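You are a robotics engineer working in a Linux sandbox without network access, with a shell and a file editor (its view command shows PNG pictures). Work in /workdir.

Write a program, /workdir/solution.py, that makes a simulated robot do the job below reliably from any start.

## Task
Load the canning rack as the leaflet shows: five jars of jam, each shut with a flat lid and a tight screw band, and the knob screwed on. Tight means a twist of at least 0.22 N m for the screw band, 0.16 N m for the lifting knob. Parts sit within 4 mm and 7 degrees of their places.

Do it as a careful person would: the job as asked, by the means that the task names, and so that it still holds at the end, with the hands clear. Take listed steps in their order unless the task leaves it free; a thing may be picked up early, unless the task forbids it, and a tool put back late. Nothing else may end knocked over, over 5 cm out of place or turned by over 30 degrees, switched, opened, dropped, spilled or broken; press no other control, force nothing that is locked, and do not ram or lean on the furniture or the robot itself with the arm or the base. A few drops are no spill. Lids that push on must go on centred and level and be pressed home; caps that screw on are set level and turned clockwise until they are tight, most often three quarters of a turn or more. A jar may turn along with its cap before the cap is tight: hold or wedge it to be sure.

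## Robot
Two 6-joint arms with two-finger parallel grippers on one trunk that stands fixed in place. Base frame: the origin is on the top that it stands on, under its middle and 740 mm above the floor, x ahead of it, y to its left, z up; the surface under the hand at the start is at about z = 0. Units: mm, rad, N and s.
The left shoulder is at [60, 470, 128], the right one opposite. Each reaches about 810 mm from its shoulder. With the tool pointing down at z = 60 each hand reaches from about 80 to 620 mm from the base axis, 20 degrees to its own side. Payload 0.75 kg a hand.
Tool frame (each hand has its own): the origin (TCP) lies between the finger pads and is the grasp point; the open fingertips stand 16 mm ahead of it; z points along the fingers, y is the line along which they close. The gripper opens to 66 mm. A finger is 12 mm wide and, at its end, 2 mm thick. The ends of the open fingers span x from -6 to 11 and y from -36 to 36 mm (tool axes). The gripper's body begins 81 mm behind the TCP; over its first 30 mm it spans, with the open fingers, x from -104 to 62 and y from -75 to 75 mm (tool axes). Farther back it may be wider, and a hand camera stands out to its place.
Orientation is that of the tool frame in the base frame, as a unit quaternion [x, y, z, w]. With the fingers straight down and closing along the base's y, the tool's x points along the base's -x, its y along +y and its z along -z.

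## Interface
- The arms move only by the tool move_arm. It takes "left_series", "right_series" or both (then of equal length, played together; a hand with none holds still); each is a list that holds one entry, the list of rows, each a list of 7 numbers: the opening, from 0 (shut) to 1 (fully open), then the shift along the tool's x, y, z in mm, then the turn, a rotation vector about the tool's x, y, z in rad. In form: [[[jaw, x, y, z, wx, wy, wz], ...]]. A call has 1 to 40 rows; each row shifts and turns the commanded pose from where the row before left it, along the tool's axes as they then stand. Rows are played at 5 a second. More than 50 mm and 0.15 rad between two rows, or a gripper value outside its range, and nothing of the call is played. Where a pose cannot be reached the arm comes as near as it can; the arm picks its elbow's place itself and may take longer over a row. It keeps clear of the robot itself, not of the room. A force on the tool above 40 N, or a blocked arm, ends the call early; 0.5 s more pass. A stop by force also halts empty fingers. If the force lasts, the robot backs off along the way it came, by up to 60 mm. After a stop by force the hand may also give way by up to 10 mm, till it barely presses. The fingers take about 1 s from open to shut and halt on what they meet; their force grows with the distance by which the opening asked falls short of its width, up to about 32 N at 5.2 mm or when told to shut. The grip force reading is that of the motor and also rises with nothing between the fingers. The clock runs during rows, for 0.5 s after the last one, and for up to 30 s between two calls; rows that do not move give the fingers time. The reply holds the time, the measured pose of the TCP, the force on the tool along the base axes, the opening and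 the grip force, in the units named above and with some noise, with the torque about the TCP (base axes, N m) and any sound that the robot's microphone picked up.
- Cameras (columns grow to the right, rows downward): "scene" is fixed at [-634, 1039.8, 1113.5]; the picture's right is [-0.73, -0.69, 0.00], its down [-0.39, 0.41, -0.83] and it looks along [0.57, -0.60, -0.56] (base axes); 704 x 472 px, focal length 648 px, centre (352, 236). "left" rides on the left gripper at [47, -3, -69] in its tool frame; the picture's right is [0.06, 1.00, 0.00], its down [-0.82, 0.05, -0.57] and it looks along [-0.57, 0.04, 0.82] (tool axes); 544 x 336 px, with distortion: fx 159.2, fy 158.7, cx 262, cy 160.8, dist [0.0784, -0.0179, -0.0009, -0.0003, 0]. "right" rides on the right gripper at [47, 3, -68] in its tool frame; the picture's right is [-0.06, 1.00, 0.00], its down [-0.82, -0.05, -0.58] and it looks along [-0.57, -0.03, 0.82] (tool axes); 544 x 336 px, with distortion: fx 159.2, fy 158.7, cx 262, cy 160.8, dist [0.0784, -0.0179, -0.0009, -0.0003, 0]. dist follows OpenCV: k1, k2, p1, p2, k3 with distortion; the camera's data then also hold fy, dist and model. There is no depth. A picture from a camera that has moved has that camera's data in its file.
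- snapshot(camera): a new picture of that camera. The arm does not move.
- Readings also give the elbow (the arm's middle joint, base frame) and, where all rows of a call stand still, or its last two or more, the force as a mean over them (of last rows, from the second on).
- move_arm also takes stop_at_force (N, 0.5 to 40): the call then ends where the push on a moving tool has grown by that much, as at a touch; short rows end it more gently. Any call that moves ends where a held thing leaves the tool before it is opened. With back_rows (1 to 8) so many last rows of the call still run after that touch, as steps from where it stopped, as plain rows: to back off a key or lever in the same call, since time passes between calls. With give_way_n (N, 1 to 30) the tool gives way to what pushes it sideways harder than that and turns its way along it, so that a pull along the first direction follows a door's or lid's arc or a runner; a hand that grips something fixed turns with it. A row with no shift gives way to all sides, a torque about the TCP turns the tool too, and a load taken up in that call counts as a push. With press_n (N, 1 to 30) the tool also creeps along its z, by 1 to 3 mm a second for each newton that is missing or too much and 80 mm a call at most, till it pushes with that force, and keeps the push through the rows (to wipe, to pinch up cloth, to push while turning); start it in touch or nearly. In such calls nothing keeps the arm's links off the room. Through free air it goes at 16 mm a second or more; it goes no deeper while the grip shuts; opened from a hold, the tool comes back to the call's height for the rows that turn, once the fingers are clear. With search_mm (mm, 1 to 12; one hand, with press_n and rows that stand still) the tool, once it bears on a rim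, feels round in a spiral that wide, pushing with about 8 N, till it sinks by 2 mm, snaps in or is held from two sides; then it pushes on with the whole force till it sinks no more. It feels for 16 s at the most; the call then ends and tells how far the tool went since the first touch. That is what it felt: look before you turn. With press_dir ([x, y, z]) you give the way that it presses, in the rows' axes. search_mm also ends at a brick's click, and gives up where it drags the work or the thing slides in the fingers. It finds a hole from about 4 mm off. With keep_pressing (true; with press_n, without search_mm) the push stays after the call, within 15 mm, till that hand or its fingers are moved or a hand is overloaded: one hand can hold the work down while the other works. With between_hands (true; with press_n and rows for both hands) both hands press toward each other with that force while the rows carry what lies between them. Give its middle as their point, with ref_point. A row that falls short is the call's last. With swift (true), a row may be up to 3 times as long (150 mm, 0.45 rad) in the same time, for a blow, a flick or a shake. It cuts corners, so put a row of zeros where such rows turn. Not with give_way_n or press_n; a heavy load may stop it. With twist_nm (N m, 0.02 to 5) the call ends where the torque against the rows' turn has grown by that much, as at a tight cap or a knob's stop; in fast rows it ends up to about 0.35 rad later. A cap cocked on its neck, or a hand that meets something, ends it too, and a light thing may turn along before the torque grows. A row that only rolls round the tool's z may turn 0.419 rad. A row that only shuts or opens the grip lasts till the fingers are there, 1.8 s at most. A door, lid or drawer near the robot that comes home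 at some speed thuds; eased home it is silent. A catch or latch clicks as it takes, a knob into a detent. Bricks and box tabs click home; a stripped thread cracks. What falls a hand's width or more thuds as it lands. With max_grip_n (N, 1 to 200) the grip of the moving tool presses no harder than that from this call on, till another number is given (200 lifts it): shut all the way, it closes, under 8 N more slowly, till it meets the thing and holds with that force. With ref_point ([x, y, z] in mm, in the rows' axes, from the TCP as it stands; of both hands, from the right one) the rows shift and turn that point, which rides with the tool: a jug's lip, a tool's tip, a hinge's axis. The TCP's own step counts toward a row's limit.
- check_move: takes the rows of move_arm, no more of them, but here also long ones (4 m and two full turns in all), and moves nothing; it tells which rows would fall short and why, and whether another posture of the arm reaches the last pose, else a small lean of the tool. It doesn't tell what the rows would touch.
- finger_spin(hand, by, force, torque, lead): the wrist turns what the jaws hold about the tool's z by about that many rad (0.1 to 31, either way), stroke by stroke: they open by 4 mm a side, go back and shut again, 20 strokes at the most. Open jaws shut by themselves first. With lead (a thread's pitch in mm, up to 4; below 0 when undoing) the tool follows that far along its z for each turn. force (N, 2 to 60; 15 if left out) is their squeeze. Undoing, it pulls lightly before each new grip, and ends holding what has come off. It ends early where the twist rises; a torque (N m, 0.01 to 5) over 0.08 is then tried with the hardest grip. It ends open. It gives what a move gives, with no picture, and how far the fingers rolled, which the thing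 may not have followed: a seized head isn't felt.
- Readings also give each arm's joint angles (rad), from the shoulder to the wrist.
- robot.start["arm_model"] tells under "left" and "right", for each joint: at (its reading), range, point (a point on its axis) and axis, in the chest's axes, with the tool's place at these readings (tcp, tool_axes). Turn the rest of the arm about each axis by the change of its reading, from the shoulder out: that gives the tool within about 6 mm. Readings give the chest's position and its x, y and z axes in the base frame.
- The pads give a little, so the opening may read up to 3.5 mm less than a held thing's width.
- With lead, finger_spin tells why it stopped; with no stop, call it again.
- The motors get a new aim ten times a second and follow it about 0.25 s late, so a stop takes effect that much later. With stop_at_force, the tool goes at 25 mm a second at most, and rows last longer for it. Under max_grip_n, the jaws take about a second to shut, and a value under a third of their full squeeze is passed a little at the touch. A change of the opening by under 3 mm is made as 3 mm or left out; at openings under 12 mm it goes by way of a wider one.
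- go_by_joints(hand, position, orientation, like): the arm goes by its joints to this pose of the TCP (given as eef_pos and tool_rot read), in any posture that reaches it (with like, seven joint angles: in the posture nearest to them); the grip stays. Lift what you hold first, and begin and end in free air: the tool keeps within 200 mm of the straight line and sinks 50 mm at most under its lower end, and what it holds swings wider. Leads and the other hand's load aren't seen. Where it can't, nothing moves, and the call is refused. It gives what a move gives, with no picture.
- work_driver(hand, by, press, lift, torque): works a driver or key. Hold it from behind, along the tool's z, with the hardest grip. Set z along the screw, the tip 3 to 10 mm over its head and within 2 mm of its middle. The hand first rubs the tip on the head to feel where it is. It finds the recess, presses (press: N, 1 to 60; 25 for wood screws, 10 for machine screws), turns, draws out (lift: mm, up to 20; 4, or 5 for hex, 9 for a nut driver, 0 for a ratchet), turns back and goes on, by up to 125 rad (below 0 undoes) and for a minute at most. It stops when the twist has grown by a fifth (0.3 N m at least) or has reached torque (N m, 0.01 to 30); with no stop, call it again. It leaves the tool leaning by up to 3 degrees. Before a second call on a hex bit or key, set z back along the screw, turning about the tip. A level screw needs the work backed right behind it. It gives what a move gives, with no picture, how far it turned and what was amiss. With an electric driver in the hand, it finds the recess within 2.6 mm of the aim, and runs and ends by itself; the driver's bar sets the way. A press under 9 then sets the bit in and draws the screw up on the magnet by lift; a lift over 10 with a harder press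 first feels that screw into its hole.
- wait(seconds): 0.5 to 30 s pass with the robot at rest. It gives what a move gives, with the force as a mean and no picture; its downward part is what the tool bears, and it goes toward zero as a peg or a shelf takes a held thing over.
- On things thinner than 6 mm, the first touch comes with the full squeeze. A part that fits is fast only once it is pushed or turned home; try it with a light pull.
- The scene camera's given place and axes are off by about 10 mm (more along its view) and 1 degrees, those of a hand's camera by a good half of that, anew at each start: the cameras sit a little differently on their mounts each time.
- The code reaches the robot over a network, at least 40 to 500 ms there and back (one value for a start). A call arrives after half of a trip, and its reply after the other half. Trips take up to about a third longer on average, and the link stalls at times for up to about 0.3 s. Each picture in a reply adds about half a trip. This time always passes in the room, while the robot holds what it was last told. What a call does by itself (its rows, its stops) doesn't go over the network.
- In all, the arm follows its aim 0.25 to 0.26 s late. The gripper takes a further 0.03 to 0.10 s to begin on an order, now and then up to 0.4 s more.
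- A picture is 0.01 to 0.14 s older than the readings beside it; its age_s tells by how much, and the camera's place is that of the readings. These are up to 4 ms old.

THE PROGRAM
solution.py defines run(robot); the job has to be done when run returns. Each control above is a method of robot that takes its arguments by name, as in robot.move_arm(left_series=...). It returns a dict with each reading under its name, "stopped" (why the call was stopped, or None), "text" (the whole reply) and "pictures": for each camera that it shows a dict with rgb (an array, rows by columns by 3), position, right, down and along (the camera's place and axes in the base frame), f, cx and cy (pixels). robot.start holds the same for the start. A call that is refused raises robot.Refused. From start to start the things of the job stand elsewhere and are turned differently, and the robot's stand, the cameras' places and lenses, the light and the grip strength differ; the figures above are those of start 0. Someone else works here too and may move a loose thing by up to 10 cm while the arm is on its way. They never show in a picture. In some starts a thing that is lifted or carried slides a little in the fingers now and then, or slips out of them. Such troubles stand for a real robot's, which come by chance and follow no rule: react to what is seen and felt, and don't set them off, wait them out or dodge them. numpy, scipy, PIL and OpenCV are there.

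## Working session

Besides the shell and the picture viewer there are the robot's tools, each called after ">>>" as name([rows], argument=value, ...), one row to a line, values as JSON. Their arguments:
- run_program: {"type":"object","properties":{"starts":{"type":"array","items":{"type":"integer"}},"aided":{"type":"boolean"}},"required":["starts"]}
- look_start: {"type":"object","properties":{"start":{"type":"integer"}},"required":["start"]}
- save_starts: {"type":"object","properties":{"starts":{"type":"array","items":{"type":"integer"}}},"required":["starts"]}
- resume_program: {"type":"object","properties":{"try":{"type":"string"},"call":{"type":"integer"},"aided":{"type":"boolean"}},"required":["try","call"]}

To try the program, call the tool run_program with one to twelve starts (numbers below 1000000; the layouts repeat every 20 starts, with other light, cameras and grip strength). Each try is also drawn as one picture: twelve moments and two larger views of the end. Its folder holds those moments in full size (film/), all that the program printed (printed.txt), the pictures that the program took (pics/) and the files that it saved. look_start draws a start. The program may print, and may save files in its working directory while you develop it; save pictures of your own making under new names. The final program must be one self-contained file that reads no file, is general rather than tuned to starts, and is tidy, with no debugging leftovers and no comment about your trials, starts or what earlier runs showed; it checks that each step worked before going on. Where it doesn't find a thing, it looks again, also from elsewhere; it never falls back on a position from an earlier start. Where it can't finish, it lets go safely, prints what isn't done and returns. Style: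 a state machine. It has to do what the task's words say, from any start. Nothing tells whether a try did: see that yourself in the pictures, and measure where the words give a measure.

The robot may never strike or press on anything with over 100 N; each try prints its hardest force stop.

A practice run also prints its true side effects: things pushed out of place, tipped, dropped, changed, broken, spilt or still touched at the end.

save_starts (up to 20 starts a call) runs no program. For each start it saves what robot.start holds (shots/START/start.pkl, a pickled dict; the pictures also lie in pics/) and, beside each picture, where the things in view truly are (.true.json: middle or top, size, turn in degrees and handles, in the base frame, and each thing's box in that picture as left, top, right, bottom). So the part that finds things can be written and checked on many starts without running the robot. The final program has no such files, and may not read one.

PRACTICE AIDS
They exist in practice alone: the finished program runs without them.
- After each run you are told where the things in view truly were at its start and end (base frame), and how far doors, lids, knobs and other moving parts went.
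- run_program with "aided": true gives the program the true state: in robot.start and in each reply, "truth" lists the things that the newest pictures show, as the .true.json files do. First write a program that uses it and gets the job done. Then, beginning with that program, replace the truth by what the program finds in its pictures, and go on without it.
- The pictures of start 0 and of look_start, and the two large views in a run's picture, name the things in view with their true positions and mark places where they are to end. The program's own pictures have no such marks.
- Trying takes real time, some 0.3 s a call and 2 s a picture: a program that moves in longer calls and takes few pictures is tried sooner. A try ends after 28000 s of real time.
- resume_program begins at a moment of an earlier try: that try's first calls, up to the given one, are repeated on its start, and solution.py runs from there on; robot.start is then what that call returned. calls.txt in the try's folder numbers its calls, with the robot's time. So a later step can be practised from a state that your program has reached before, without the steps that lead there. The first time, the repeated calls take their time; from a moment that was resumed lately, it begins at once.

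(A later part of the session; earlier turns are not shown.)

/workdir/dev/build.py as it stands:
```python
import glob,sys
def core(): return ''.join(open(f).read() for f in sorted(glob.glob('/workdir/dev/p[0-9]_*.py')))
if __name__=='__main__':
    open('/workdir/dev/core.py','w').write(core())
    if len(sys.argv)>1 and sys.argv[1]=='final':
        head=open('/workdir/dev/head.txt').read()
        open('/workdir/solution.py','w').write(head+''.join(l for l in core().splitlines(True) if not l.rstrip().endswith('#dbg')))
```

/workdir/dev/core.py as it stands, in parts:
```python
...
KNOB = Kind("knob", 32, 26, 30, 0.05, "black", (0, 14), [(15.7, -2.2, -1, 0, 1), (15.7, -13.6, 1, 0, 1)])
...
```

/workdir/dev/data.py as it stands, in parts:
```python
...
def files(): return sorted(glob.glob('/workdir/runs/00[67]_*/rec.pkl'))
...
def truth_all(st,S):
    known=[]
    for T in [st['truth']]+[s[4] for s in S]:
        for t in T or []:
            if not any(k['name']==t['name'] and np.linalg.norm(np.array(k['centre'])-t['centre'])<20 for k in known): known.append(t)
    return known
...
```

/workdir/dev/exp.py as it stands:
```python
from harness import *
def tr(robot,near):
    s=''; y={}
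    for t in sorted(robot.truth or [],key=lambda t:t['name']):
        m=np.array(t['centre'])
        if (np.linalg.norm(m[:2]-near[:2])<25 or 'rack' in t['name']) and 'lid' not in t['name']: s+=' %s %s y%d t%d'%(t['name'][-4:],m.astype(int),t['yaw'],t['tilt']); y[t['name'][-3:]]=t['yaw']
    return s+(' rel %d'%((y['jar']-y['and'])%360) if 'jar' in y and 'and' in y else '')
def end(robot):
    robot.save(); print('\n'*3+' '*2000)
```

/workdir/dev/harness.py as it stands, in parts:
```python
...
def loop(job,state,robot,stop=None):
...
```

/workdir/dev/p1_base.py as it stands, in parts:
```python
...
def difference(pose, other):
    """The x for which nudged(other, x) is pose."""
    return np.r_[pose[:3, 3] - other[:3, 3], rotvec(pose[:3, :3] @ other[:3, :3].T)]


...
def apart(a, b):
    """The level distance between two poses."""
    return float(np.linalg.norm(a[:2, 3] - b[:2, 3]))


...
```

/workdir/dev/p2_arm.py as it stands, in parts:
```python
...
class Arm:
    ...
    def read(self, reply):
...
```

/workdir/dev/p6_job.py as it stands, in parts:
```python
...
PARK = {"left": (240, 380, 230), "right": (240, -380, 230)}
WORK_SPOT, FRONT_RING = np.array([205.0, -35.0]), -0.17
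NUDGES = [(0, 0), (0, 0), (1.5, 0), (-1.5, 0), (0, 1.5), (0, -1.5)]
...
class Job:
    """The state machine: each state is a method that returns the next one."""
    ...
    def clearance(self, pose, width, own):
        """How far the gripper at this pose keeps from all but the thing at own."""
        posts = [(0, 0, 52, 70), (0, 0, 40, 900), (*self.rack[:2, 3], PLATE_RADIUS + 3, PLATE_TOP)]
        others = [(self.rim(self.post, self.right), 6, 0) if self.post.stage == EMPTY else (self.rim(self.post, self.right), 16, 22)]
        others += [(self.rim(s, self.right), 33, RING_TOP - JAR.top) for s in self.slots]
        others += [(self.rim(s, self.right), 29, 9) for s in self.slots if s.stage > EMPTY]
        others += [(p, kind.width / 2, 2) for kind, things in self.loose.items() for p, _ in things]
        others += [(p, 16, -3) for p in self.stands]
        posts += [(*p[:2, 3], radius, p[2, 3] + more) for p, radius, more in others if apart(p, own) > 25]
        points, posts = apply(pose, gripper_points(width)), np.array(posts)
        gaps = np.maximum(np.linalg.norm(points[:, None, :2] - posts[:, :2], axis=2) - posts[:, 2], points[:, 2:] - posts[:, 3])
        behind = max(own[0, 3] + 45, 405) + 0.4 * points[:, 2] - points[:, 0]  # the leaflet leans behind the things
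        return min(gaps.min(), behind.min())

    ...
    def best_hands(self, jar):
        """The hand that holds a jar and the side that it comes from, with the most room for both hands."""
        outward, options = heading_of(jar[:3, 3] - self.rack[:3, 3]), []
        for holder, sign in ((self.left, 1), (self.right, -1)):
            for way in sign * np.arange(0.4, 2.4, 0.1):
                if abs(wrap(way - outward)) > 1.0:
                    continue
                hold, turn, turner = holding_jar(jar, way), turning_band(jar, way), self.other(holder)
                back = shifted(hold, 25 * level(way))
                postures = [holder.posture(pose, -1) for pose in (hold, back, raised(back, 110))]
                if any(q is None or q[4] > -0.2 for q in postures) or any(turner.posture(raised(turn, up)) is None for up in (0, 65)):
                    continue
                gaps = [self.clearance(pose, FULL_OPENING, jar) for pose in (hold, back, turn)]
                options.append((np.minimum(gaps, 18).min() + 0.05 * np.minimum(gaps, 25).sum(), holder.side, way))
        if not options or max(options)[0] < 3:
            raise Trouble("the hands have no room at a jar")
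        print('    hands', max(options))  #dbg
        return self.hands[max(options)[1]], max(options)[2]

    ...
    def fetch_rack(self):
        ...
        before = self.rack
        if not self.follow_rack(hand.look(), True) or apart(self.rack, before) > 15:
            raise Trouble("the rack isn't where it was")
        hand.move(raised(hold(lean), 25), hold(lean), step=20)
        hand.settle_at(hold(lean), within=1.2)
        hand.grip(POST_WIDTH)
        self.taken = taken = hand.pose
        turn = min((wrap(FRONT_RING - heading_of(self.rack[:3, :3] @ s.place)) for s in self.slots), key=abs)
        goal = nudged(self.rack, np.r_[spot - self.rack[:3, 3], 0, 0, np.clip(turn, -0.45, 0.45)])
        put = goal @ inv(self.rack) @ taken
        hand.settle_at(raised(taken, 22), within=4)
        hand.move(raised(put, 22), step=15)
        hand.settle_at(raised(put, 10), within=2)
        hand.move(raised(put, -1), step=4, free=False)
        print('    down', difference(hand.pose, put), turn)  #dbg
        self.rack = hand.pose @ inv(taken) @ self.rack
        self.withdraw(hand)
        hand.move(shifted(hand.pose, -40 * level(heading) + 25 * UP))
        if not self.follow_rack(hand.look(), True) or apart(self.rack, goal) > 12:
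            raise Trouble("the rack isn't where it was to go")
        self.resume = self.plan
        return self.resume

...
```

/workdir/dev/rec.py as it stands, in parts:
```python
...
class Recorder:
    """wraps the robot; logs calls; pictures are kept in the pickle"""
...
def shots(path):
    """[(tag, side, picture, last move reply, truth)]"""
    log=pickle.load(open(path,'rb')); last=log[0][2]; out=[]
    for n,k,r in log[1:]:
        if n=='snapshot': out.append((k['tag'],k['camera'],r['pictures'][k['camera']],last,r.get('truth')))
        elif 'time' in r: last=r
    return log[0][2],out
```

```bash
        def persistent_load(s,i): return robot if i=='robot' else KINDS[i]
    job,name=U(open(path,'rb')).load()
    if robot is not None: robot.n=int(os.path.basename(path)[:-4])
    return job,name
def loop(job,state,robot,stop=None):
    try:
        while state:
            save(job,state,robot); print('[%d] %s'%(robot.n,state.__name__),job.kind.name if job.kind else '',job.slots.index(job.slot) if job.slot in job.slots else '','t=%.0f'%max(h.reply['time'] for h in job.hands.values()),flush=True)
            if stop and stop(job,state): break
            robot.tag=state.__name__
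            try: state=state()
            except (Trouble,robot.Refused) as t: robot.tag='recover'; state=job.recover(t)
        save(job,state,robot); print('[%d] end'%robot.n,[s.stage for s in job.slots],job.post.stage)
    except Exception: traceback.print_exc(file=sys.stdout)
    finally: robot.save()
E
python3 dev/build.py; cat > /tmp/a.py <<'E'
import sys,time; sys.path.insert(0,'/workdir/dev')
from data import *
import core
st=pickle.load(open('/workdir/runs/008_start3/rec.pkl','rb'))[0][2]
job=Job(Fake(st)); core.print=lambda *a,**k: None
for C in ((205,-35),(205,-10),(205,-60),(220,-35),(195,-35)):
  for ph in (-.36,-.17,0,.17):
    job.rack=frame(rot(UP*(ph-np.pi/2)),[*C,0]); out=''
    for s in job.slots: s.stage=SEATED
    for s in job.slots:
        jar=job.rim(s,job.right)
        try:
            h,w=job.best_hands(jar); hold=holding_jar(jar,w)
            g=[job.clearance(p,66,jar) for p in (hold,shifted(hold,25*level(w)),turning_band(jar,w))]
            out+=' | %s%4.1f %2.0f/%2.0f'%(h.side[0],w,min(g[:2]),g[2])
        except Trouble: out+=' | ---         '
        try: out+=' s%.1f'%job.free_sweep(job.right,jar,81)[1]
        except Trouble: out+=' s---'
        out+=' l%.2f'%job.best_lean(job.left,BAND,raised(jar,9))[0]
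    print(C,'%5.2f'%ph,out)
E
time python3 /tmp/a.py
```

```text
(205, -35) -0.36  | r-1.0  8/ 8 s3.4 l0.08 | l 1.5 10/ 9 s3.4 l0.00 | l 2.1 18/ 7 s3.4 l0.00 | r-2.3 11/ 9 s3.4 l0.00 | r-1.0  9/ 9 s3.4 l0.16
(205, -35) -0.17  | ---          s3.4 l0.00 | l 1.7  9/ 9 s3.4 l0.00 | l 1.7  8/ 8 s3.4 l0.00 | r-2.1 10/ 9 s3.4 l0.00 | r-0.9 12/ 9 s3.4 l0.24
(205, -35)  0.00  | ---          s3.4 l0.00 | l 1.8 12/ 9 s3.4 l0.00 | l 1.9  9/ 8 s3.4 l0.00 | r-1.9  9/ 9 s3.4 l0.00 | r-0.8 14/ 8 s3.4 l0.24
(205, -35)  0.17  | ---          s3.4 l0.00 | l 2.0 11/ 9 s3.4 l0.00 | l 2.0  6/ 9 s3.4 l0.00 | r-1.8 12/ 9 s3.4 l0.08 | r-1.2 17/ 7 s3.4 l0.24
(205, -10) -0.36  | r-1.0  8/ 8 s3.4 l0.00 | l 1.5 10/ 9 s3.4 l0.00 | l 2.1 18/ 7 s3.4 l0.00 | r-2.2  7/10 s3.4 l0.00 | r-1.0  9/ 9 s3.4 l0.08
(205, -10) -0.17  | ---          s3.4 l0.00 | l 1.7  9/ 9 s3.4 l0.00 | l 1.7  8/ 8 s3.4 l0.00 | r-2.1 10/ 9 s3.4 l0.00 | r-0.9 12/ 9 s3.4 l0.08
(205, -10)  0.00  | ---          s3.4 l0.00 | l 1.8 12/ 9 s3.4 l0.00 | l 1.9  9/ 8 s3.4 l0.00 | r-1.9  9/ 9 s3.4 l0.00 | r-0.8 14/ 8 s3.4 l0.08
(205, -10)  0.17  | ---          s3.4 l0.00 | l 2.0 11/ 9 s3.4 l0.00 | l 2.1 10/ 7 s3.4 l0.00 | r-1.8 12/ 9 s3.4 l0.00 | r-1.2 17/ 7 s3.4 l0.08
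(205, -60) -0.36  | r-1.0  8/ 8 s3.4 l0.16 | l 1.5 10/ 9 s3.4 l0.00 | l 1.5  8/ 8 s3.4 l0.00 | r-2.3 11/ 9 s3.4 l0.00 | r-1.0  9/ 9 s3.4 l0.32
(205, -60) -0.17  | ---          s3.4 l0.16 | l 1.7  9/ 9 s3.4 l0.00 | l 1.7  8/ 8 s3.4 l0.00 | r-2.1 10/ 9 s3.4 l0.08 | r-0.9 12/ 9 s3.4 l0.32
(205, -60)  0.00  | ---          s3.4 l0.08 | l 1.8 12/ 9 s3.4 l0.00 | l 1.9  9/ 8 s3.4 l0.00 | r-1.9  9/ 9 s3.4 l0.16 | r-0.8 14/ 8 s3.4 l0.32
(205, -60)  0.17  | ---          s3.4 l0.00 | l 2.0 11/ 9 s3.4 l0.00 | ---          s3.4 l0.00 | r-1.8 12/ 9 s3.4 l0.16 | r-1.2 17/ 7 s3.4 l0.32
(220, -35) -0.36  | r-1.1  4/ 9 s3.4 l0.08 | l 1.5 10/ 9 s3.4 l0.00 | l 2.1 18/ 7 s3.4 l0.00 | r-2.3 11/ 9 s3.4 l0.00 | r-1.0  9/ 9 s3.4 l0.24
(220, -35) -0.17  | ---          s3.4 l0.08 | l 1.7  9/ 9 s3.4 l0.00 | l 1.7  8/ 8 s3.4 l0.00 | r-2.1 10/ 9 s3.4 l0.00 | r-0.9 12/ 9 s3.4 l0.24
(220, -35)  0.00  | ---          s3.4 l0.00 | l 1.8 12/ 9 s3.4 l0.00 | l 1.9  9/ 8 s3.4 l0.00 | r-1.9  9/ 9 s3.4 l0.00 | r-1.9  8/ 8 s3.4 l0.24
(220, -35)  0.17  | ---          s3.4 l0.00 | l 2.0 11/ 9 s3.4 l0.00 | l 2.1  7/ 7 s3.4 l0.00 | r-1.8 12/ 9 s3.4 l0.08 | r-1.2 17/ 7 s3.4 l0.24
(195, -35) -0.36  | r-1.0  8/ 8 s3.4 l0.08 | l 1.5 10/ 9 s3.4 l0.00 | l 2.1 18/ 7 s3.4 l0.00 | r-2.3 11/ 9 s3.4 l0.00 | r-1.0  9/ 9 s3.4 l0.16
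(195, -35) -0.17  | r-0.9  2/ 9 s3.4 l0.00 | l 1.7  9/ 9 s3.4 l0.00 | l 1.7  8/ 8 s3.4 l0.00 | r-2.1 10/ 9 s3.4 l0.00 | r-0.9 12/ 9 s3.4 l0.16
(195, -35)  0.00  | ---          s3.4 l0.00 | l 1.8 12/ 9 s3.4 l0.00 | l 1.9  9/ 8 s3.4 l0.00 | r-1.9  9/ 9 s3.4 l0.00 | r-0.7 11/ 9 s3.4 l0.16
(195, -35)  0.17  | l 0.9  2/ 8 s3.4 l0.00 | l 2.0 11/ 9 s3.4 l0.00 | ---          s3.4 l0.00 | r-1.8 12/ 9 s3.4 l0.00 | r-1.2 17/ 7 s3.4 l0.16
real	0m31.843s
user	0m31.878s
sys	0m0.108s
```

```bash
cd /workdir; sed -i 's/for C in .*/for C in ((205,-35),(220,-35),(220,-10),(220,-60),(235,-35)):/; s/for ph in .*/for ph in (-.75,-.63,-.52,-.42):/' /tmp/a.py; sed -i 's/np.arange(0.4, 2.4, 0.1)/np.arange(0.4, 2.7, 0.1)/; s/others += \[(self.rim(s, self.right), 29, 9) for s in self.slots if s.stage > EMPTY\]/others += [(self.rim(s, self.right), 29, 9.5 if s.stage == BANDED else 4.5) for s in self.slots if s.stage > EMPTY]/' dev/p6_job.py; python3 dev/build.py; python3 /tmp/a.py; python3 - <<'E'
import sys; sys.path.insert(0,'/workdir/dev')
from data import *
for f in files():
    st,S=shots(f); T=truth_all(st,S); r=[t for t in T if t['name']=='canning rack'][0]
    print(f[-10:-8],r['centre'][:2],r['yaw'],[(t['name'],t['centre']) for t in T if t['name'] not in('canning rack','canning jar','flat lid','screw band')], 'lids',min((t['centre'][:2] for t in T if t['name']=='flat lid'),key=lambda c:np.hypot(c[0]-220,c[1]+35)),'jar',min((t['centre'][:2] for t in T if t['name']=='canning jar'),key=lambda c:np.hypot(c[0]-220,c[1]+35)))
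E
```

```text
(205, -35) -0.75  | r-1.4  8/10 s3.4 l0.16 | l 1.0 13/10 s3.4 l0.00 | l 2.3 12/10 s3.4 l0.00 | ---          s3.4 l0.00 | r-1.5 13/10 s3.4 l0.16
(205, -35) -0.63  | r-1.2 11/ 8 s3.4 l0.16 | l 1.2 11/10 s3.4 l0.00 | l 2.4 12/10 s3.4 l0.00 | ---          s3.4 l0.00 | r-1.3 10/10 s3.4 l0.16
(205, -35) -0.52  | r-1.1 11/ 8 s3.4 l0.16 | l 1.3 11/10 s3.4 l0.00 | l 1.4 10/ 8 s3.4 l0.00 | r-2.3  4/ 8 s3.4 l0.00 | r-1.2 11/10 s3.4 l0.16
(205, -35) -0.42  | r-1.0 11/ 8 s3.4 l0.08 | l 1.4 11/10 s3.4 l0.00 | l 1.5 10/ 8 s3.4 l0.00 | r-2.3  9/11 s3.4 l0.00 | r-1.1 11/10 s3.4 l0.16
(220, -35) -0.75  | r-1.4  8/10 s3.4 l0.16 | l 1.1 10/11 s3.4 l0.00 | l 2.3 12/10 s3.4 l0.00 | ---          s3.4 l0.00 | r-1.5 13/10 s3.4 l0.16
(220, -35) -0.63  | r-1.2 11/ 8 s3.4 l0.16 | l 1.2 11/10 s3.4 l0.00 | l 2.4 12/10 s3.4 l0.00 | ---          s3.4 l0.00 | r-1.3 10/10 s3.4 l0.16
(220, -35) -0.52  | r-1.1 11/ 8 s3.4 l0.16 | l 1.3 11/10 s3.4 l0.00 | l 2.5 11/10 s3.4 l0.00 | r-2.4  6/11 s3.4 l0.00 | r-1.2 11/10 s3.4 l0.16
(220, -35) -0.42  | r-1.1  7/10 s3.4 l0.16 | l 1.4 11/10 s3.4 l0.00 | l 1.5 10/ 8 s3.4 l0.00 | r-2.4 12/10 s3.4 l0.00 | r-1.1 11/10 s3.4 l0.24
(220, -10) -0.75  | r-1.4  8/10 s3.4 l0.08 | l 1.1 10/11 s3.4 l0.00 | l 2.3 12/10 s3.4 l0.00 | ---          s3.4 l0.00 | r-1.5 13/10 s3.4 l0.00
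(220, -10) -0.63  | r-1.2 11/ 8 s3.4 l0.08 | l 1.2 11/10 s3.4 l0.00 | l 2.4 12/10 s3.4 l0.00 | ---          s3.4 l0.00 | r-1.3 10/10 s3.4 l0.08
(220, -10) -0.52  | r-1.1 11/ 8 s3.4 l0.00 | l 1.3 11/10 s3.4 l0.00 | l 2.5 13/10 s3.4 l0.00 | ---          s3.4 l0.00 | r-1.2 11/10 s3.4 l0.08
(220, -10) -0.42  | r-1.1  7/10 s3.4 l0.00 | l 1.4 11/10 s3.4 l0.00 | l 2.6 12/10 s3.4 l0.00 | r-2.2  4/ 8 s3.4 l0.00 | r-1.1 11/10 s3.4 l0.08
(220, -60) -0.75  | r-1.4  8/10 s3.4 l0.32 | l 1.1 10/11 s3.4 l0.00 | l 2.3 12/10 s3.4 l0.00 | r-2.5  3/ 7 s3.4 l0.00 | r-1.5 13/10 s3.4 l0.24
(220, -60) -0.63  | r-1.2 11/ 8 s3.4 l0.24 | l 1.2 11/10 s3.4 l0.00 | l 2.4 12/10 s3.4 l0.00 | r-2.5  8/11 s3.4 l0.00 | r-1.3 10/10 s3.4 l0.32
(220, -60) -0.52  | r-1.1 11/ 8 s3.4 l0.24 | l 1.3 11/10 s3.4 l0.00 | l 1.4 10/ 8 s3.4 l0.00 | r-2.5 12/10 s3.4 l0.00 | r-1.2 11/10 s3.4 l0.32
(220, -60) -0.42  | r-1.1  7/10 s3.4 l0.24 | l 1.4 11/10 s3.4 l0.00 | l 1.5 10/ 8 s3.4 l0.00 | r-2.4 12/10 s3.4 l0.00 | r-1.1 11/10 s3.4 l0.32
(235, -35) -0.75  | r-1.4  8/10 s3.4 l0.24 | l 1.1  8/11 s3.4 l0.00 | l 2.3 12/10 s3.4 l0.00 | ---          s3.4 l0.00 | r-1.5 13/10 s3.4 l0.16
(235, -35) -0.63  | r-1.2 11/ 8 s3.4 l0.16 | l 1.2 11/10 s3.4 l0.00 | l 2.4 12/10 s3.4 l0.00 | r-2.4  4/ 7 s3.4 l0.00 | r-1.3 10/10 s3.4 l0.16
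(235, -35) -0.52  | r-1.1  8/ 8 s3.4 l0.16 | l 1.3 11/10 s3.4 l0.00 | l 2.5 13/10 s3.4 l0.00 | r-2.4  9/11 s3.4 l0.00 | r-1.2 11/10 s3.4 l0.24
(235, -35) -0.42  | r-1.1  5/10 s3.4 l0.16 | l 1.4 11/10 s3.4 l0.00 | l 1.5 10/ 8 s3.4 l0.00 | r-2.4 12/10 s3.4 l0.00 | r-1.1 11/10 s3.4 l0.24
20 [404.0, -63.0] -89.0 [] lids [291.0, 107.0] jar [288.0, -244.0]
21 [343.0, -54.0] -94.0 [('lifting knob', [425.0, -329.0, 21.0])] lids [228.0, 123.0] jar [219.0, -230.0]
22 [361.0, -67.0] -87.0 [] lids [301.0, 101.0] jar [254.0, -260.0]
23 [371.0, -35.0] -93.0 [] lids [297.0, 154.0] jar [286.0, -203.0]
24 [338.0, -25.0] -84.0 [] lids [240.0, 156.0] jar [186.0, -191.0]
25 [366.0, -64.0] -92.0 [('lifting knob', [484.0, -348.0, 21.0])] lids [291.0, 107.0] jar [255.0, -227.0]
26 [375.0, -65.0] -90.0 [('lifting knob', [499.0, -387.0, 13.0])] lids [286.0, 103.0] jar [292.0, -241.0]
27 [325.0, -65.0] -90.0 [] lids [238.0, 107.0] jar [233.0, -224.0]
28 [356.0, -71.0] -86.0 [] lids [291.0, 107.0] jar [261.0, -253.0]
29 [369.0, -68.0] -95.0 [('lifting knob', [498.0, -360.0, 21.0])] lids [286.0, 101.0] jar [295.0, -250.0]
30 [394.0, -55.0] -90.0 [('lifting knob', [514.0, -334.0, 13.0])] lids [286.0, 109.0] jar [274.0, -243.0]
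31 [256.0, -8.0] -176.0 [('lifting knob', [333.0, -275.0, 21.0]), ('lid board', [325.0, 280.0, 8.0])] lids [241.0, 157.0] jar [224.0, -229.0]
32 [330.0, -71.0] -101.0 [] lids [248.0, 113.0] jar [230.0, -257.0]
33 [383.0, -65.0] -93.0 [('lifting knob', [450.0, -380.0, 21.0])] lids [295.0, 103.0] jar [292.0, -276.0]
34 [261.0, -72.0] -97.0 [] lids [200.0, 102.0] jar [262.0, -251.0]
35 [325.0, -15.0] -90.0 [] lids [243.0, 151.0] jar [249.0, -170.0]
36 [226.0, -37.0] 0.0 [('lifting knob', [434.0, -267.0, 21.0])] lids [233.0, 164.0] jar [315.0, -211.0]
37 [399.0, -15.0] -91.0 [('lifting knob', [416.0, -336.0, 21.0])] lids [291.0, 157.0] jar [239.0, -174.0]
38 [325.0, -65.0] -90.0 [('lifting knob', [462.0, -387.0, 13.0])] lids [253.0, 100.0] jar [299.0, -218.0]
39 [313.0, -58.0] -90.0 [] lids [247.0, 109.0] jar [234.0, -230.0]
```

```bash
cd /workdir; python3 - <<'E'
p='/workdir/dev/p6_job.py'; s=open(p).read()
s=s.replace("np.array([205.0, -35.0]), -0.17","np.array([208.0, -36.0]), -0.41")
s=s.replace("0, 0, np.clip(turn, -0.45, 0.45)])","0, 0, turn])")
s=s.replace("or apart(self.rack, goal) > 12:","or np.linalg.norm(difference(self.rack, goal) * [1, 1, 0, 0, 0, 100]) > 12:")
s=s.replace("0.05 * np.minimum(gaps, 25).sum(), holder.side","0.05 * np.minimum(gaps, 25).sum() - 3 * abs(abs(way) - 1.5), holder.side")
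s=s.replace("max(options)[0] < 3","max(options)[0] < -1")
open(p,'w').write(s)
E
python3 dev/build.py
cat > solution.py <<'E'
import sys; sys.path.insert(0,'/workdir/dev')
from exp import *
def run(robot):
    robot=Recorder(robot); job=Job(robot)
    loop(job,job.fit_cameras,robot,lambda j,s: j.kind is KNOB and s.__name__=='place')
    print('\n'*3+' '*2000)
E
```

```text
(no output)
```

>>> run_program(starts=[42,43,47,51,54], aided=true)

```text
start 42: the program ran to its end; ended at 650 s after 371 calls; force stops 0; side effects: none; picture: runs/016_start42/film.png
truly, at the start (base frame, mm): canning rack middle [361.0, -67.0, 50.0], turned -87.0 degrees; canning jar middle [254.0, -260.0, 41.0], turned 153.0 degrees; flat lid middle [301.0, 101.0, 19.0], turned 93.0 degrees; canning jar middle [367.0, -250.0, 41.0], turned 95.0 degrees; flat lid middle [385.0, 105.0, 19.0], turned 93.0 degrees; canning jar middle [484.0, -291.0, 41.0], turned 39.0 degrees; flat lid middle [469.0, 109.0, 19.0], turned 93.0 degrees; canning jar middle [290.0, -344.0, 41.0], turned 95.0 degrees; flat lid middle [297.0, 183.0, 19.0], turned 93.0 degrees; canning jar middle [400.0, -388.0, 39.0], turned 57.0 degrees; flat lid middle [381.0, 187.0, 19.0], turned 93.0 degrees; screw band middle [293.0, 265.0, 16.0], turned 93.0 degrees; screw band middle [377.0, 269.0, 16.0], turned 93.0 degrees; screw band middle [493.0, 255.0, 16.0], turned -99.0 degrees; screw band middle [289.0, 347.0, 16.0], turned 93.0 degrees; screw band middle [373.0, 351.0, 16.0], turned 93.0 degrees
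truly, at the end (base frame, mm): canning rack middle [198.0, -37.0, 50.0], turned -113.0 degrees; canning jar middle [243.0, 14.0, 39.0], turned 174.0 degrees; flat lid middle [132.0, -52.0, 72.0], turned 92.0 degrees; canning jar middle [161.0, 24.0, 39.0], turned 80.0 degrees; flat lid middle [243.0, 15.0, 72.0], turned 145.0 degrees; canning jar middle [132.0, -53.0, 39.0], turned 153.0 degrees; flat lid middle [504.0, 93.0, 11.0], turned 87.0 degrees; canning jar middle [262.0, -65.0, 39.0], turned -172.0 degrees; flat lid middle [193.0, -107.0, 72.0], turned 54.0 degrees; canning jar middle [192.0, -106.0, 39.0], turned -112.0 degrees; flat lid middle [262.0, -65.0, 72.0], turned 54.0 degrees; screw band middle [293.0, 265.0, 16.0], turned 93.0 degrees; screw band middle [377.0, 269.0, 16.0], turned 93.0 degrees; screw band middle [493.0, 255.0, 16.0], turned -99.0 degrees; screw band middle [289.0, 347.0, 16.0], turned 93.0 degrees; screw band middle [373.0, 351.0, 16.0], turned 93.0 degrees
.03  1.  ] None
    TROUBLE no loose lid is to be seen within reach
[353] plan lid 2 t=613
[353] find lid 2 t=613
    guess [508.72  90.88  19.7 ] [-0.09 -0.07  0.99] None
    guess [507.9   94.49  19.38] [0.02 0.05 1.  ] None
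    guess [555.97 181.31  21.99] [-0.06  0.11  0.99] -0.9271356361219394
    guess [514.62  90.9   13.64] [-0.01 -0.01  1.  ] None
    guess [505.56 101.55  15.12] [-0.01 -0.03  1.  ] None
    TROUBLE no loose lid is to be seen within reach
[371] end [2, 2, 1, 2, 2] 0

start 43: the program ran to its end; ended at 868 s after 551 calls; force stops 0; side effects: jam band4 on the floor; picture: runs/016_start43/film.png
truly, at the start (base frame, mm): canning rack middle [371.0, -35.0, 50.0], turned -93.0 degrees; canning jar middle [286.0, -203.0, 41.0], turned 88.0 degrees; flat lid middle [297.0, 154.0, 19.0], turned 87.0 degrees; canning jar middle [372.0, -206.0, 41.0], turned 88.0 degrees; flat lid middle [381.0, 149.0, 19.0], turned 87.0 degrees; canning jar middle [458.0, -209.0, 41.0], turned 88.0 degrees; flat lid middle [465.0, 145.0, 19.0], turned 87.0 degrees; canning jar middle [260.0, -317.0, 41.0], turned 20.0 degrees; flat lid middle [301.0, 235.0, 19.0], turned 87.0 degrees; canning jar middle [381.0, -333.0, 41.0], turned 56.0 degrees; flat lid middle [385.0, 231.0, 19.0], turned 87.0 degrees; screw band middle [305.0, 317.0, 16.0], turned 87.0 degrees; screw band middle [389.0, 313.0, 16.0], turned 87.0 degrees; screw band middle [510.0, 274.0, 16.0], turned -118.0 degrees; screw band middle [310.0, 399.0, 16.0], turned 87.0 degrees; screw band middle [396.0, 439.0, 14.0], turned 66.0 degrees
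truly, at the end (base frame, mm): canning rack middle [212.0, -36.0, 50.0], turned -115.0 degrees; canning jar middle [261.0, 14.0, 39.0], turned 117.0 degrees; flat lid middle [145.0, -49.0, 72.0], turned 56.0 degrees; canning jar middle [179.0, 25.0, 39.0], turned 76.0 degrees; flat lid middle [203.0, -104.0, 72.0], turned -86.0 degrees; canning jar middle [144.0, -49.0, 39.0], turned 89.0 degrees; flat lid middle [179.0, 26.0, 72.0], turned 131.0 degrees; canning jar middle [273.0, -65.0, 39.0], turned -41.0 degrees; flat lid middle [260.0, 14.0, 72.0], turned 67.0 degrees; canning jar middle [202.0, -104.0, 39.0], turned -82.0 degrees; flat lid middle [273.0, -65.0, 72.0], turned -77.0 degrees; screw band middle [202.0, -104.0, 69.0], turned 159.0 degrees; screw band middle [273.0, -65.0, 69.0], turned 179.0 degrees; screw band middle [259.0, 17.0, 78.0], turned -57.0 degrees; screw band middle [179.0, 25.0, 74.0], turned 38.0 degrees; lifting knob middle [484.0, -306.0, 21.0], turned 133.0 degrees
nd doesn't show
[533] plan band 3 t=844
[533] run_down band 3 t=844
    look band [142.7 -50.1  81.1] [ 2.33 -3.86 -0.43 -0.03 -0.1 ] 0.40
    look band [143.9 -52.2  84. ] [ 3.51 -5.97  2.5  -0.08 -0.06] 0.48
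    TROUBLE a band doesn't show
[542] plan band 3 t=856
[542] run_down band 3 t=856
    look band [144.8 -49.9  81.2] [ 4.36 -3.57 -0.31 -0.05  0.  ] 0.41
    look band [144.1 -52.5  83.3] [ 3.73 -6.19  1.8  -0.06 -0.03] 0.41
    TROUBLE a band doesn't show
[551] end [4, 3, 3, 3, 4] 0

start 47: the program ran to its end; ended at 336 s after 220 calls; force stops 0; side effects: none; picture: runs/016_start47/film.png
truly, at the start (base frame, mm): canning rack middle [325.0, -65.0, 50.0], turned -90.0 degrees; canning jar middle [233.0, -224.0, 41.0], turned 124.0 degrees; flat lid middle [238.0, 107.0, 19.0], turned 88.0 degrees; canning jar middle [336.0, -242.0, 41.0], turned 92.0 degrees; flat lid middle [322.0, 104.0, 19.0], turned 88.0 degrees; canning jar middle [446.0, -219.0, 41.0], turned 176.0 degrees; flat lid middle [406.0, 100.0, 19.0], turned 88.0 degrees; canning jar middle [200.0, -365.0, 38.0], turned -142.0 degrees; flat lid middle [242.0, 189.0, 19.0], turned 88.0 degrees; canning jar middle [384.0, -366.0, 41.0], turned 69.0 degrees; flat lid middle [326.0, 186.0, 19.0], turned 88.0 degrees; screw band middle [245.0, 271.0, 16.0], turned 88.0 degrees; screw band middle [329.0, 268.0, 16.0], turned 88.0 degrees; screw band middle [413.0, 279.0, 16.0], turned -151.0 degrees; screw band middle [218.0, 395.0, 12.0], turned -47.0 degrees; screw band middle [337.0, 390.0, 15.0], turned 128.0 degrees
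truly, at the end (base frame, mm): canning rack middle [214.0, -37.0, 50.0], turned -113.0 degrees; canning jar middle [179.0, 23.0, 39.0], turned -164.0 degrees; flat lid middle [238.0, 107.0, 19.0], turned 88.0 degrees; canning jar middle [261.0, 15.0, 39.0], turned 122.0 degrees; flat lid middle [322.0, 104.0, 19.0], turned 88.0 degrees; canning jar middle [279.0, -63.0, 39.0], turned -131.0 degrees; flat lid middle [406.0, 100.0, 19.0], turned 88.0 degrees; canning jar middle [200.0, -365.0, 38.0], turned -142.0 degrees; flat lid middle [242.0, 189.0, 19.0], turned 88.0 degrees; canning jar middle [146.0, -53.0, 39.0], turned 73.0 degrees; flat lid middle [326.0, 186.0, 19.0], turned 88.0 degrees; screw band middle [245.0, 271.0, 16.0], turned 88.0 degrees; screw band middle [329.0, 268.0, 16.0], turned 88.0 degrees; screw band middle [413.0, 279.0, 16.0], turned -151.0 degrees; screw band middle [218.0, 395.0, 12.0], turned -47.0 degrees; screw band middle [337.0, 390.0, 15.0], turned 128.0 degrees
 within reach
[186] plan jar 4 t=278
[186] find jar 4 t=278
    guess [ 185.34 -366.13   73.52] [-0.26 -0.07  0.96] None
    guess [ 186.44 -366.87   72.32] [-0.28  0.01  0.96] None
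    TROUBLE no loose jar is to be seen within reach
[202] plan jar 4 t=306
[202] find jar 4 t=306
    guess [ 185.66 -366.16   73.61] [-0.26 -0.06  0.96] None
    guess [ 189.89 -369.68   72.8 ] [ 0.41 -0.32  0.85] 0.6576534902214386
    TROUBLE no loose jar is to be seen within reach
[220] end [1, 1, 1, 1, 0] 0

start 51: the program ran to its end; ended at 297 s after 202 calls; force stops 0; side effects: none; picture: runs/016_start51/film.png
truly, at the start (base frame, mm): canning rack middle [256.0, -8.0, 50.0], turned -176.0 degrees; canning jar middle [224.0, -229.0, 41.0], turned 98.0 degrees; flat lid middle [241.0, 157.0, 19.0], turned 90.0 degrees; canning jar middle [309.0, -216.0, 41.0], turned 98.0 degrees; flat lid middle [325.0, 157.0, 19.0], turned 90.0 degrees; canning jar middle [415.0, -242.0, 41.0], turned 44.0 degrees; flat lid middle [409.0, 157.0, 19.0], turned 90.0 degrees; canning jar middle [203.0, -331.0, 41.0], turned 158.0 degrees; flat lid middle [241.0, 239.0, 19.0], turned 90.0 degrees; canning jar middle [333.0, -353.0, 39.0], turned -73.0 degrees; flat lid middle [325.0, 239.0, 19.0], turned 90.0 degrees; screw band middle [241.0, 321.0, 16.0], turned 90.0 degrees; screw band middle [325.0, 321.0, 16.0], turned 90.0 degrees; screw band middle [429.0, 357.0, 16.0], turned -105.0 degrees; screw band middle [241.0, 403.0, 16.0], turned 90.0 degrees; screw band middle [325.0, 403.0, 16.0], turned 90.0 degrees
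truly, at the end (base frame, mm): canning rack middle [213.0, -36.0, 50.0], turned 174.0 degrees; canning jar middle [259.0, 14.0, 39.0], turned 110.0 degrees; flat lid middle [241.0, 157.0, 19.0], turned 90.0 degrees; canning jar middle [180.0, 25.0, 39.0], turned 174.0 degrees; flat lid middle [325.0, 157.0, 19.0], turned 90.0 degrees; canning jar middle [277.0, -66.0, 39.0], turned 97.0 degrees; flat lid middle [409.0, 157.0, 19.0], turned 90.0 degrees; canning jar middle [188.0, -338.0, 39.0], turned 154.0 degrees; flat lid middle [241.0, 239.0, 19.0], turned 90.0 degrees; canning jar middle [145.0, -51.0, 39.0], turned -39.0 degrees; flat lid middle [325.0, 239.0, 19.0], turned 90.0 degrees; screw band middle [241.0, 321.0, 16.0], turned 90.0 degrees; screw band middle [325.0, 321.0, 16.0], turned 90.0 degrees; screw band middle [429.0, 357.0, 16.0], turned -105.0 degrees; screw band middle [241.0, 403.0, 16.0], turned 90.0 degrees; screw band middle [325.0, 403.0, 16.0], turned 90.0 degrees
0.49 0.88]
    down [-0.57 -1.09  0.27 -0.    0.01  0.  ] [-0.3, 1.2, 3.0]
[168] plan jar 0 t=239
[168] find jar 0 t=239
    guess [ 171.97 -338.05   73.27] [-0.3  -0.09  0.95] None
    guess [ 261.18 -128.5    77.  ] [-0.24 -0.03  0.97] 1.0380841245571446
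    TROUBLE no loose jar is to be seen within reach
[186] plan jar 0 t=270
[186] find jar 0 t=270
    guess [ 171.82 -338.48   73.25] [-0.29 -0.09  0.95] None
    TROUBLE no loose jar is to be seen within reach
[202] end [0, 1, 1, 1, 1] 0

start 54: the program ran to its end; ended at 668 s after 388 calls; force stops 7, the hardest at 51 N; side effects: none; picture: runs/016_start54/film.png
truly, at the start (base frame, mm): canning rack middle [261.0, -72.0, 50.0], turned -97.0 degrees; canning jar middle [116.0, -250.0, 37.0], turned 138.0 degrees; flat lid middle [200.0, 102.0, 19.0], turned 89.0 degrees; canning jar middle [262.0, -251.0, 41.0], turned 90.0 degrees; flat lid middle [284.0, 100.0, 19.0], turned 89.0 degrees; canning jar middle [348.0, -251.0, 41.0], turned 90.0 degrees; flat lid middle [368.0, 98.0, 19.0], turned 89.0 degrees; canning jar middle [177.0, -338.0, 41.0], turned 90.0 degrees; flat lid middle [202.0, 184.0, 19.0], turned 89.0 degrees; canning jar middle [263.0, -337.0, 41.0], turned 90.0 degrees; flat lid middle [286.0, 182.0, 19.0], turned 89.0 degrees; screw band middle [205.0, 255.0, 16.0], turned -85.0 degrees; screw band middle [288.0, 264.0, 16.0], turned 89.0 degrees; screw band middle [395.0, 278.0, 16.0], turned 82.0 degrees; screw band middle [206.0, 348.0, 16.0], turned 89.0 degrees; screw band middle [362.0, 386.0, 14.0], turned -45.0 degrees
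truly, at the end (base frame, mm): canning rack middle [202.0, -45.0, 50.0], turned -112.0 degrees; canning jar middle [134.0, -61.0, 39.0], turned 128.0 degrees; flat lid middle [200.0, 102.0, 19.0], turned 89.0 degrees; canning jar middle [246.0, 7.0, 39.0], turned 112.0 degrees; flat lid middle [284.0, 100.0, 19.0], turned 89.0 degrees; canning jar middle [166.0, 15.0, 39.0], turned 177.0 degrees; flat lid middle [368.0, 98.0, 19.0], turned 89.0 degrees; canning jar middle [267.0, -71.0, 39.0], turned 151.0 degrees; flat lid middle [202.0, 184.0, 19.0], turned 89.0 degrees; canning jar middle [245.0, -340.0, 41.0], turned 135.0 degrees; flat lid middle [286.0, 182.0, 19.0], turned 89.0 degrees; screw band middle [205.0, 255.0, 16.0], turned -85.0 degrees; screw band middle [288.0, 264.0, 16.0], turned 89.0 degrees; screw band middle [395.0, 278.0, 16.0], turned 82.0 degrees; screw band middle [206.0, 348.0, 16.0], turned 89.0 degrees; screw band middle [362.0, 386.0, 14.0], turned -45.0 degrees
 4.2  -0.2 -10.1] [ 0.01 -0.   -1.  ]
    over 7.0 [0.1  0.31 0.15]
    down [-7.59  9.55 22.23  0.05 -0.    0.01] [-1.4, 3.5, 34.7]
    held [ 5.7 -0.5 -8.6] [-0.09  0.01 -1.  ] 0.19 was [  4.2  -0.2 -10.1] [ 0.01 -0.   -1.  ]
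    held [ 10.9  -0.6 -19.6] [-0.32 -0.02 -0.95] 0.27 was [  4.2  -0.2 -10.1] [ 0.01 -0.   -1.  ]
    TROUBLE the jar doesn't go into its place
    over 5.0 [ 0.26  0.   -0.52]
    down [ 0.11 -0.1  -0.6  -0.    0.   -0.  ] [1.9, 0.3, 4.0]
[388] end [1, 1, 1, 0, 0] 0
```

```bash
cd /workdir; cut -c1-170 runs/016_start54/printed.txt | sed -n 1,130p
```

```text
[0] fit_cameras   t=0
[12] fit_arms   t=15
    offsets [-1.33 -0.75  0.58  4.32 -2.42  0.92 -1.61 -0.71  0.62  3.85 -1.24 -1.27] 2.6505948707054325 10 [267.01 -71.41   0.  ]
    TROUBLE the sightings of the rack don't agree
[36] fit_arms   t=68
    offsets [-1.27 -0.76  0.61  4.27 -2.46  0.98 -1.63 -0.72  0.62  3.86 -1.21 -1.3 ] 2.5966273260549038 10 [266.87 -71.52   0.  ]
    TROUBLE the sightings of the rack don't agree
[60] fit_arms   t=124
    offsets [-1.25 -0.72  0.56  4.3  -2.49  1.   -1.65 -0.75  0.65  3.84 -1.17 -1.31] 2.2878780943108583 10 [266.93 -72.14   0.  ]
[82] fetch_rack   t=175
    rack 153 106 [-0.35 -0.36  0.06 -0.    0.    0.  ]
    spot [208. -48.   0.] 114.0
    rack 139 108 [ 0.36  1.56  0.47 -0.   -0.   -0.  ]
    down [-0.4   0.69 -0.19  0.    0.    0.  ] -0.28219828138863967
    rack 150 112 [ 0.5  -1.09  0.18 -0.01 -0.    0.02]
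[104] plan   t=215
[104] find jar 1 t=215
    guess [ 267.22 -250.06   74.  ] [0.04 0.02 1.  ] 0.8151727243948386
[106] pick jar 1 t=218
    near [ 266.4 -249.6   74.3] [ 0.01 -0.    1.  ] 0.88 1.00 0.0
    at [ 1.03  1.54 -0.01  0.    0.    0.  ]
    held [ 5.1  0.2 -8. ] [ 0.02 -0.   -1.  ] 0.99 was [ 4.6  0.  -7.9] [ 0.    0.01 -1.  ]
[113] place jar 1 t=229
    held [ 5.2  0.2 -8.1] [ 0.02 -0.   -1.  ] 0.99 was [ 5.1  0.2 -8. ] [ 0.02 -0.   -1.  ]
    rack 71 55 [0.24 0.86 1.   0.   0.   0.  ]
    over 7.0 [ 0.27  0.32 -2.06]
    down [-1.23  0.45  0.94  0.    0.    0.  ] [1.1, 2.5, 7.6]
[121] inspect jar 1 t=244
    placed [251.8   5.   73.6] [-1.81 -1.07  1.63 -0.01  0.03] 0.97 1.00
[122] plan jar 1 t=244
[122] find jar 2 t=244
    guess [ 352.52 -249.41   74.05] [0.   0.02 1.  ] 0.6460764466022791
[124] pick jar 2 t=248
    near [ 352.1 -250.    75.5] [ 0.01 -0.    1.  ] 0.94 1.00 0.0
    at [-1.07  0.95 -0.77  0.    0.01  0.  ]
    held [ 2.8  0.3 -8.6] [ 0.03  0.   -1.  ] 0.91 was [ 3.2  0.  -8.9] [ 0.01  0.01 -1.  ]
[131] place jar 2 t=258
    held [ 4.1  0.5 -7.4] [ 0.05  0.   -1.  ] 0.86 was [ 2.8  0.3 -8.6] [ 0.03  0.   -1.  ]
    rack 61 58 [-1.08  0.64  0.41 -0.    0.   -0.  ]
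    over 7.0 [ 0.08 -0.17 -0.7 ]
    down [ 0.38 -0.14  1.68  0.    0.   -0.  ] [0.2, 4.9, 10.9]
[139] inspect jar 2 t=275
    placed [171.3  13.8  74.4] [ 0.76  0.69  2.37 -0.05  0.02] 0.93 1.00
[140] plan jar 2 t=275
[140] find jar 0 t=275
    guess [ 181.07 -337.1    75.59] [0.01 0.   1.  ] 0.832000121954292
[142] pick jar 0 t=280
    near [ 180.2 -335.    72.4] [ 0.   -0.03  1.  ] 0.92 1.00 0.0
    at [-0.85  0.3  -0.21 -0.    0.01  0.  ]
    held [ 3.5  0.2 -8.7] [ 0.02 -0.   -1.  ] 0.87 was [ 3.1  0.  -7.4] [-0.  0. -1.]
[149] place jar 0 t=290
    held [ 4.   0.4 -9.7] [ 0.01 -0.01 -1.  ] 0.85 was [ 3.5  0.2 -8.7] [ 0.02 -0.   -1.  ]
    rack 44 30 [-0.24 -0.18  0.85 -0.    0.   -0.  ]
    over 5.0 [-0.31  0.23 -0.18]
    down [ 0.04  1.31  4.89  0.   -0.   -0.  ] [0.4, 2.7, 11.8]
    held [ 4.2  0.3 -6.8] [ 0.02 -0.   -1.  ] 0.81 was [ 4.   0.4 -9.7] [ 0.01 -0.01 -1.  ]
    over 7.0 [-0.06 -0.12 -0.95]
    down [ 0.94  0.65  1.79 -0.   -0.    0.01] [1.6, 4.0, 8.4]
[163] inspect jar 0 t=317
    placed [272.8 -72.7  74. ] [ 1.24  0.84  2.   -0.04  0.01] 0.89 1.00
[164] plan jar 0 t=317
[164] find jar 3 t=317
    guess [ 113.14 -247.21   68.48] [-0.22  0.01  0.98] 1.3369647776066909
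[166] pick jar 3 t=321
    near [ 114.2 -247.7   69.4] [-0.2   0.    0.98] 0.93 1.00 0.0
    at [ 0.94 -0.58  0.43  0.   -0.   -0.  ]
    held [ 2.8  0.2 -7.9] [ 0.02  0.   -1.  ] 0.92 was [ 2.2  0.  -8. ] [-0. -0. -1.]
[172] place jar 3 t=330
    TROUBLE the jar slipped out of the fingers
[177] plan jar 3 t=337
[177] find jar 3 t=337
    guess [ 266.43 -335.64   73.78] [0.03 0.04 1.  ] 0.5768845847716366
[179] pick jar 3 t=340
    near [ 265.7 -335.4   73.5] [ 0.   -0.02  1.  ] 0.96 1.00 0.0
    at [-0.38  1.    0.37  0.01  0.    0.  ]
    held [ 2.8  0.1 -9.2] [ 0.02  0.01 -1.  ] 0.91 was [ 2.5  0.  -8.1] [ 0.    0.01 -1.  ]
[186] place jar 3 t=350
    held [ 2.8  0.2 -9.3] [ 0.02  0.01 -1.  ] 0.96 was [ 2.8  0.1 -9.2] [ 0.02  0.01 -1.  ]
    rack 38 28 [ 2.03 -0.59  0.33 -0.   -0.    0.  ]
    over 2.5 [1.85 0.55 1.1 ]
    down [-1.76 -2.18  8.55 -0.01  0.01 -0.  ] [0.7, -3.3, -2.5]
    held [ 3.  -0.1 -6.9] [-0.07 -0.   -1.  ] 0.22 was [ 2.8  0.2 -9.3] [ 0.02  0.01 -1.  ]
    held [ 7.1  0.6 -6.2] [ 0.12 -0.04 -0.99] 0.27 was [ 2.8  0.2 -9.3] [ 0.02  0.01 -1.  ]
    over 7.0 [ 0.18 -0.29  1.03]
    down [ 3.2   0.74 13.27  0.01 -0.   -0.02] [-0.1, 0.8, -9.2]
    held [ 2.5 -0.2 -6.1] [-0.05 -0.   -1.  ] 0.24 was [ 2.8  0.2 -9.3] [ 0.02  0.01 -1.  ]
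    held [ 2.4 -0.3 -5.8] [-0.04 -0.01 -1.  ] 0.26 was [ 2.8  0.2 -9.3] [ 0.02  0.01 -1.  ]
    over 2.5 [-0.11 -0.16 -0.68]
    down [-0.62  0.63  8.66  0.01  0.    0.01] [-1.3, -4.2, 23.2]
    held [ 3.2 -0.1 -7.4] [-0.07  0.01 -1.  ] 0.27 was [ 2.8  0.2 -9.3] [ 0.02  0.01 -1.  ]
    held [ 3.   0.1 -6.7] [-0.06 -0.01 -1.  ] 0.25 was [ 2.8  0.2 -9.3] [ 0.02  0.01 -1.  ]
    over 3.5 [ 0.09 -0.42 -0.57]
    down [ 0.88  2.06 25.56  0.03 -0.01 -0.02] [-2.0, -3.9, 0.2]
    held [ 2.9 -0.3 -7. ] [-0.07  0.   -1.  ] 0.22 was [ 2.8  0.2 -9.3] [ 0.02  0.01 -1.  ]
    held [ 2.2  0.1 -5.2] [-0.04 -0.02 -1.  ] 0.21 was [ 2.8  0.2 -9.3] [ 0.02  0.01 -1.  ]
    over 2.5 [-0.88  0.06 -1.4 ]
    down [ 0.51  3.65 25.33  0.03 -0.01 -0.02] [-1.6, -3.4, 1.5]
    held [ 3.1 -0.1 -7.4] [-0.07 -0.   -1.  ] 0.24 was [ 2.8  0.2 -9.3] [ 0.02  0.01 -1.  ]
    held [ 1.8  0.2 -4. ] [-0.02 -0.05 -1.  ] 0.26 was [ 2.8  0.2 -9.3] [ 0.02  0.01 -1.  ]
    over 2.5 [ 1.13 -0.36  0.45]
    down [-7.48 10.32 21.44  0.06  0.01  0.01] [-2.6, 4.0, 32.7]
    held [ 2.8  0.5 -7.4] [-0.08  0.   -1.  ] 0.22 was [ 2.8  0.2 -9.3] [ 0.02  0.01 -1.  ]
    held [ 2.3  0.3 -5.9] [-0.06 -0.02 -1.  ] 0.24 was [ 2.8  0.2 -9.3] [ 0.02  0.01 -1.  ]
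    TROUBLE the jar doesn't go into its place
    over 2.5 [-0.46  0.64  0.16]
    down [ 1.24 -0.1  -0.85  0.    0.   -0.  ] [1.1, 0.7, 3.9]
[245] plan jar 3 t=443
[245] find jar 3 t=443
    guess [ 269.7  -338.63   75.  ] [ 0.04 -0.    1.  ] 0.5595240308581431
[249] pick jar 3 t=449
    near [ 269.6 -337.4   73.8] [-0.   -0.01  1.  ] 0.95 1.00 0.0
    at [-0.25  0.8   0.73  0.    0.    0.01]
    held [ 3.3  0.1 -8.1] [ 0.01  0.01 -1.  ] 0.93 was [ 2.9  0.  -7.1] [ 0.  0. -1.]
[256] place jar 3 t=460
    held [ 3.3  0.1 -8.2] [ 0.01  0.01 -1.  ] 0.98 was [ 3.3  0.1 -8.1] [ 0.01  0.01 -1.  ]
    rack 34 21 [ 0.65  2.97  0.46 -0.   -0.   -0.01]
    over 2.5 [ 0.2  -0.34 -0.04]
    down [-3.6  -3.35  7.39 -0.01  0.01 -0.01] [-0.6, -3.4, -0.4]
    held [ 5.3 -0.3 -6.4] [-0.14  0.01 -0.99] 0.19 was [ 3.3  0.1 -8.2] [ 0.01  0.01 -1.  ]
    held [ 5.5 -0.4 -6.9] [-0.17  0.01 -0.99] 0.23 was [ 3.3  0.1 -8.2] [ 0.01  0.01 -1.  ]
    over 2.5 [ 1.36 -0.32 -1.25]
    down [-5.52  9.28 20.6   0.05  0.    0.01] [-1.0, 2.6, 33.1]
    held [ 5.3 -0.1 -6.9] [-0.14  0.01 -0.99] 0.17 was [ 3.3  0.1 -8.2] [ 0.01  0.01 -1.  ]
    held [ 5.5 -0.3 -6.8] [-0.18  0.02 -0.98] 0.19 was [ 3.3  0.1 -8.2] [ 0.01  0.01 -1.  ]
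    over 2.5 [-1.94 -2.44  0.28]
    down [-6.92  8.97 21.09  0.05  0.    0.01] [-3.4, -1.7, 35.8]
    held [ 5.6  0.  -7.9] [-0.17 -0.   -0.98] 0.19 was [ 3.3  0.1 -8.2] [ 0.01  0.01 -1.  ]
    held [ 6.3  0.3 -9.3] [-0.2   0.01 -0.98] 0.19 was [ 3.3  0.1 -8.2] [ 0.01  0.01 -1.  ]
    over 5.0 [-0.2   0.35  0.58]
    down [ 1.62  2.33  7.72  0.01 -0.01 -0.  ] [-0.5, 1.6, 18.5]
```

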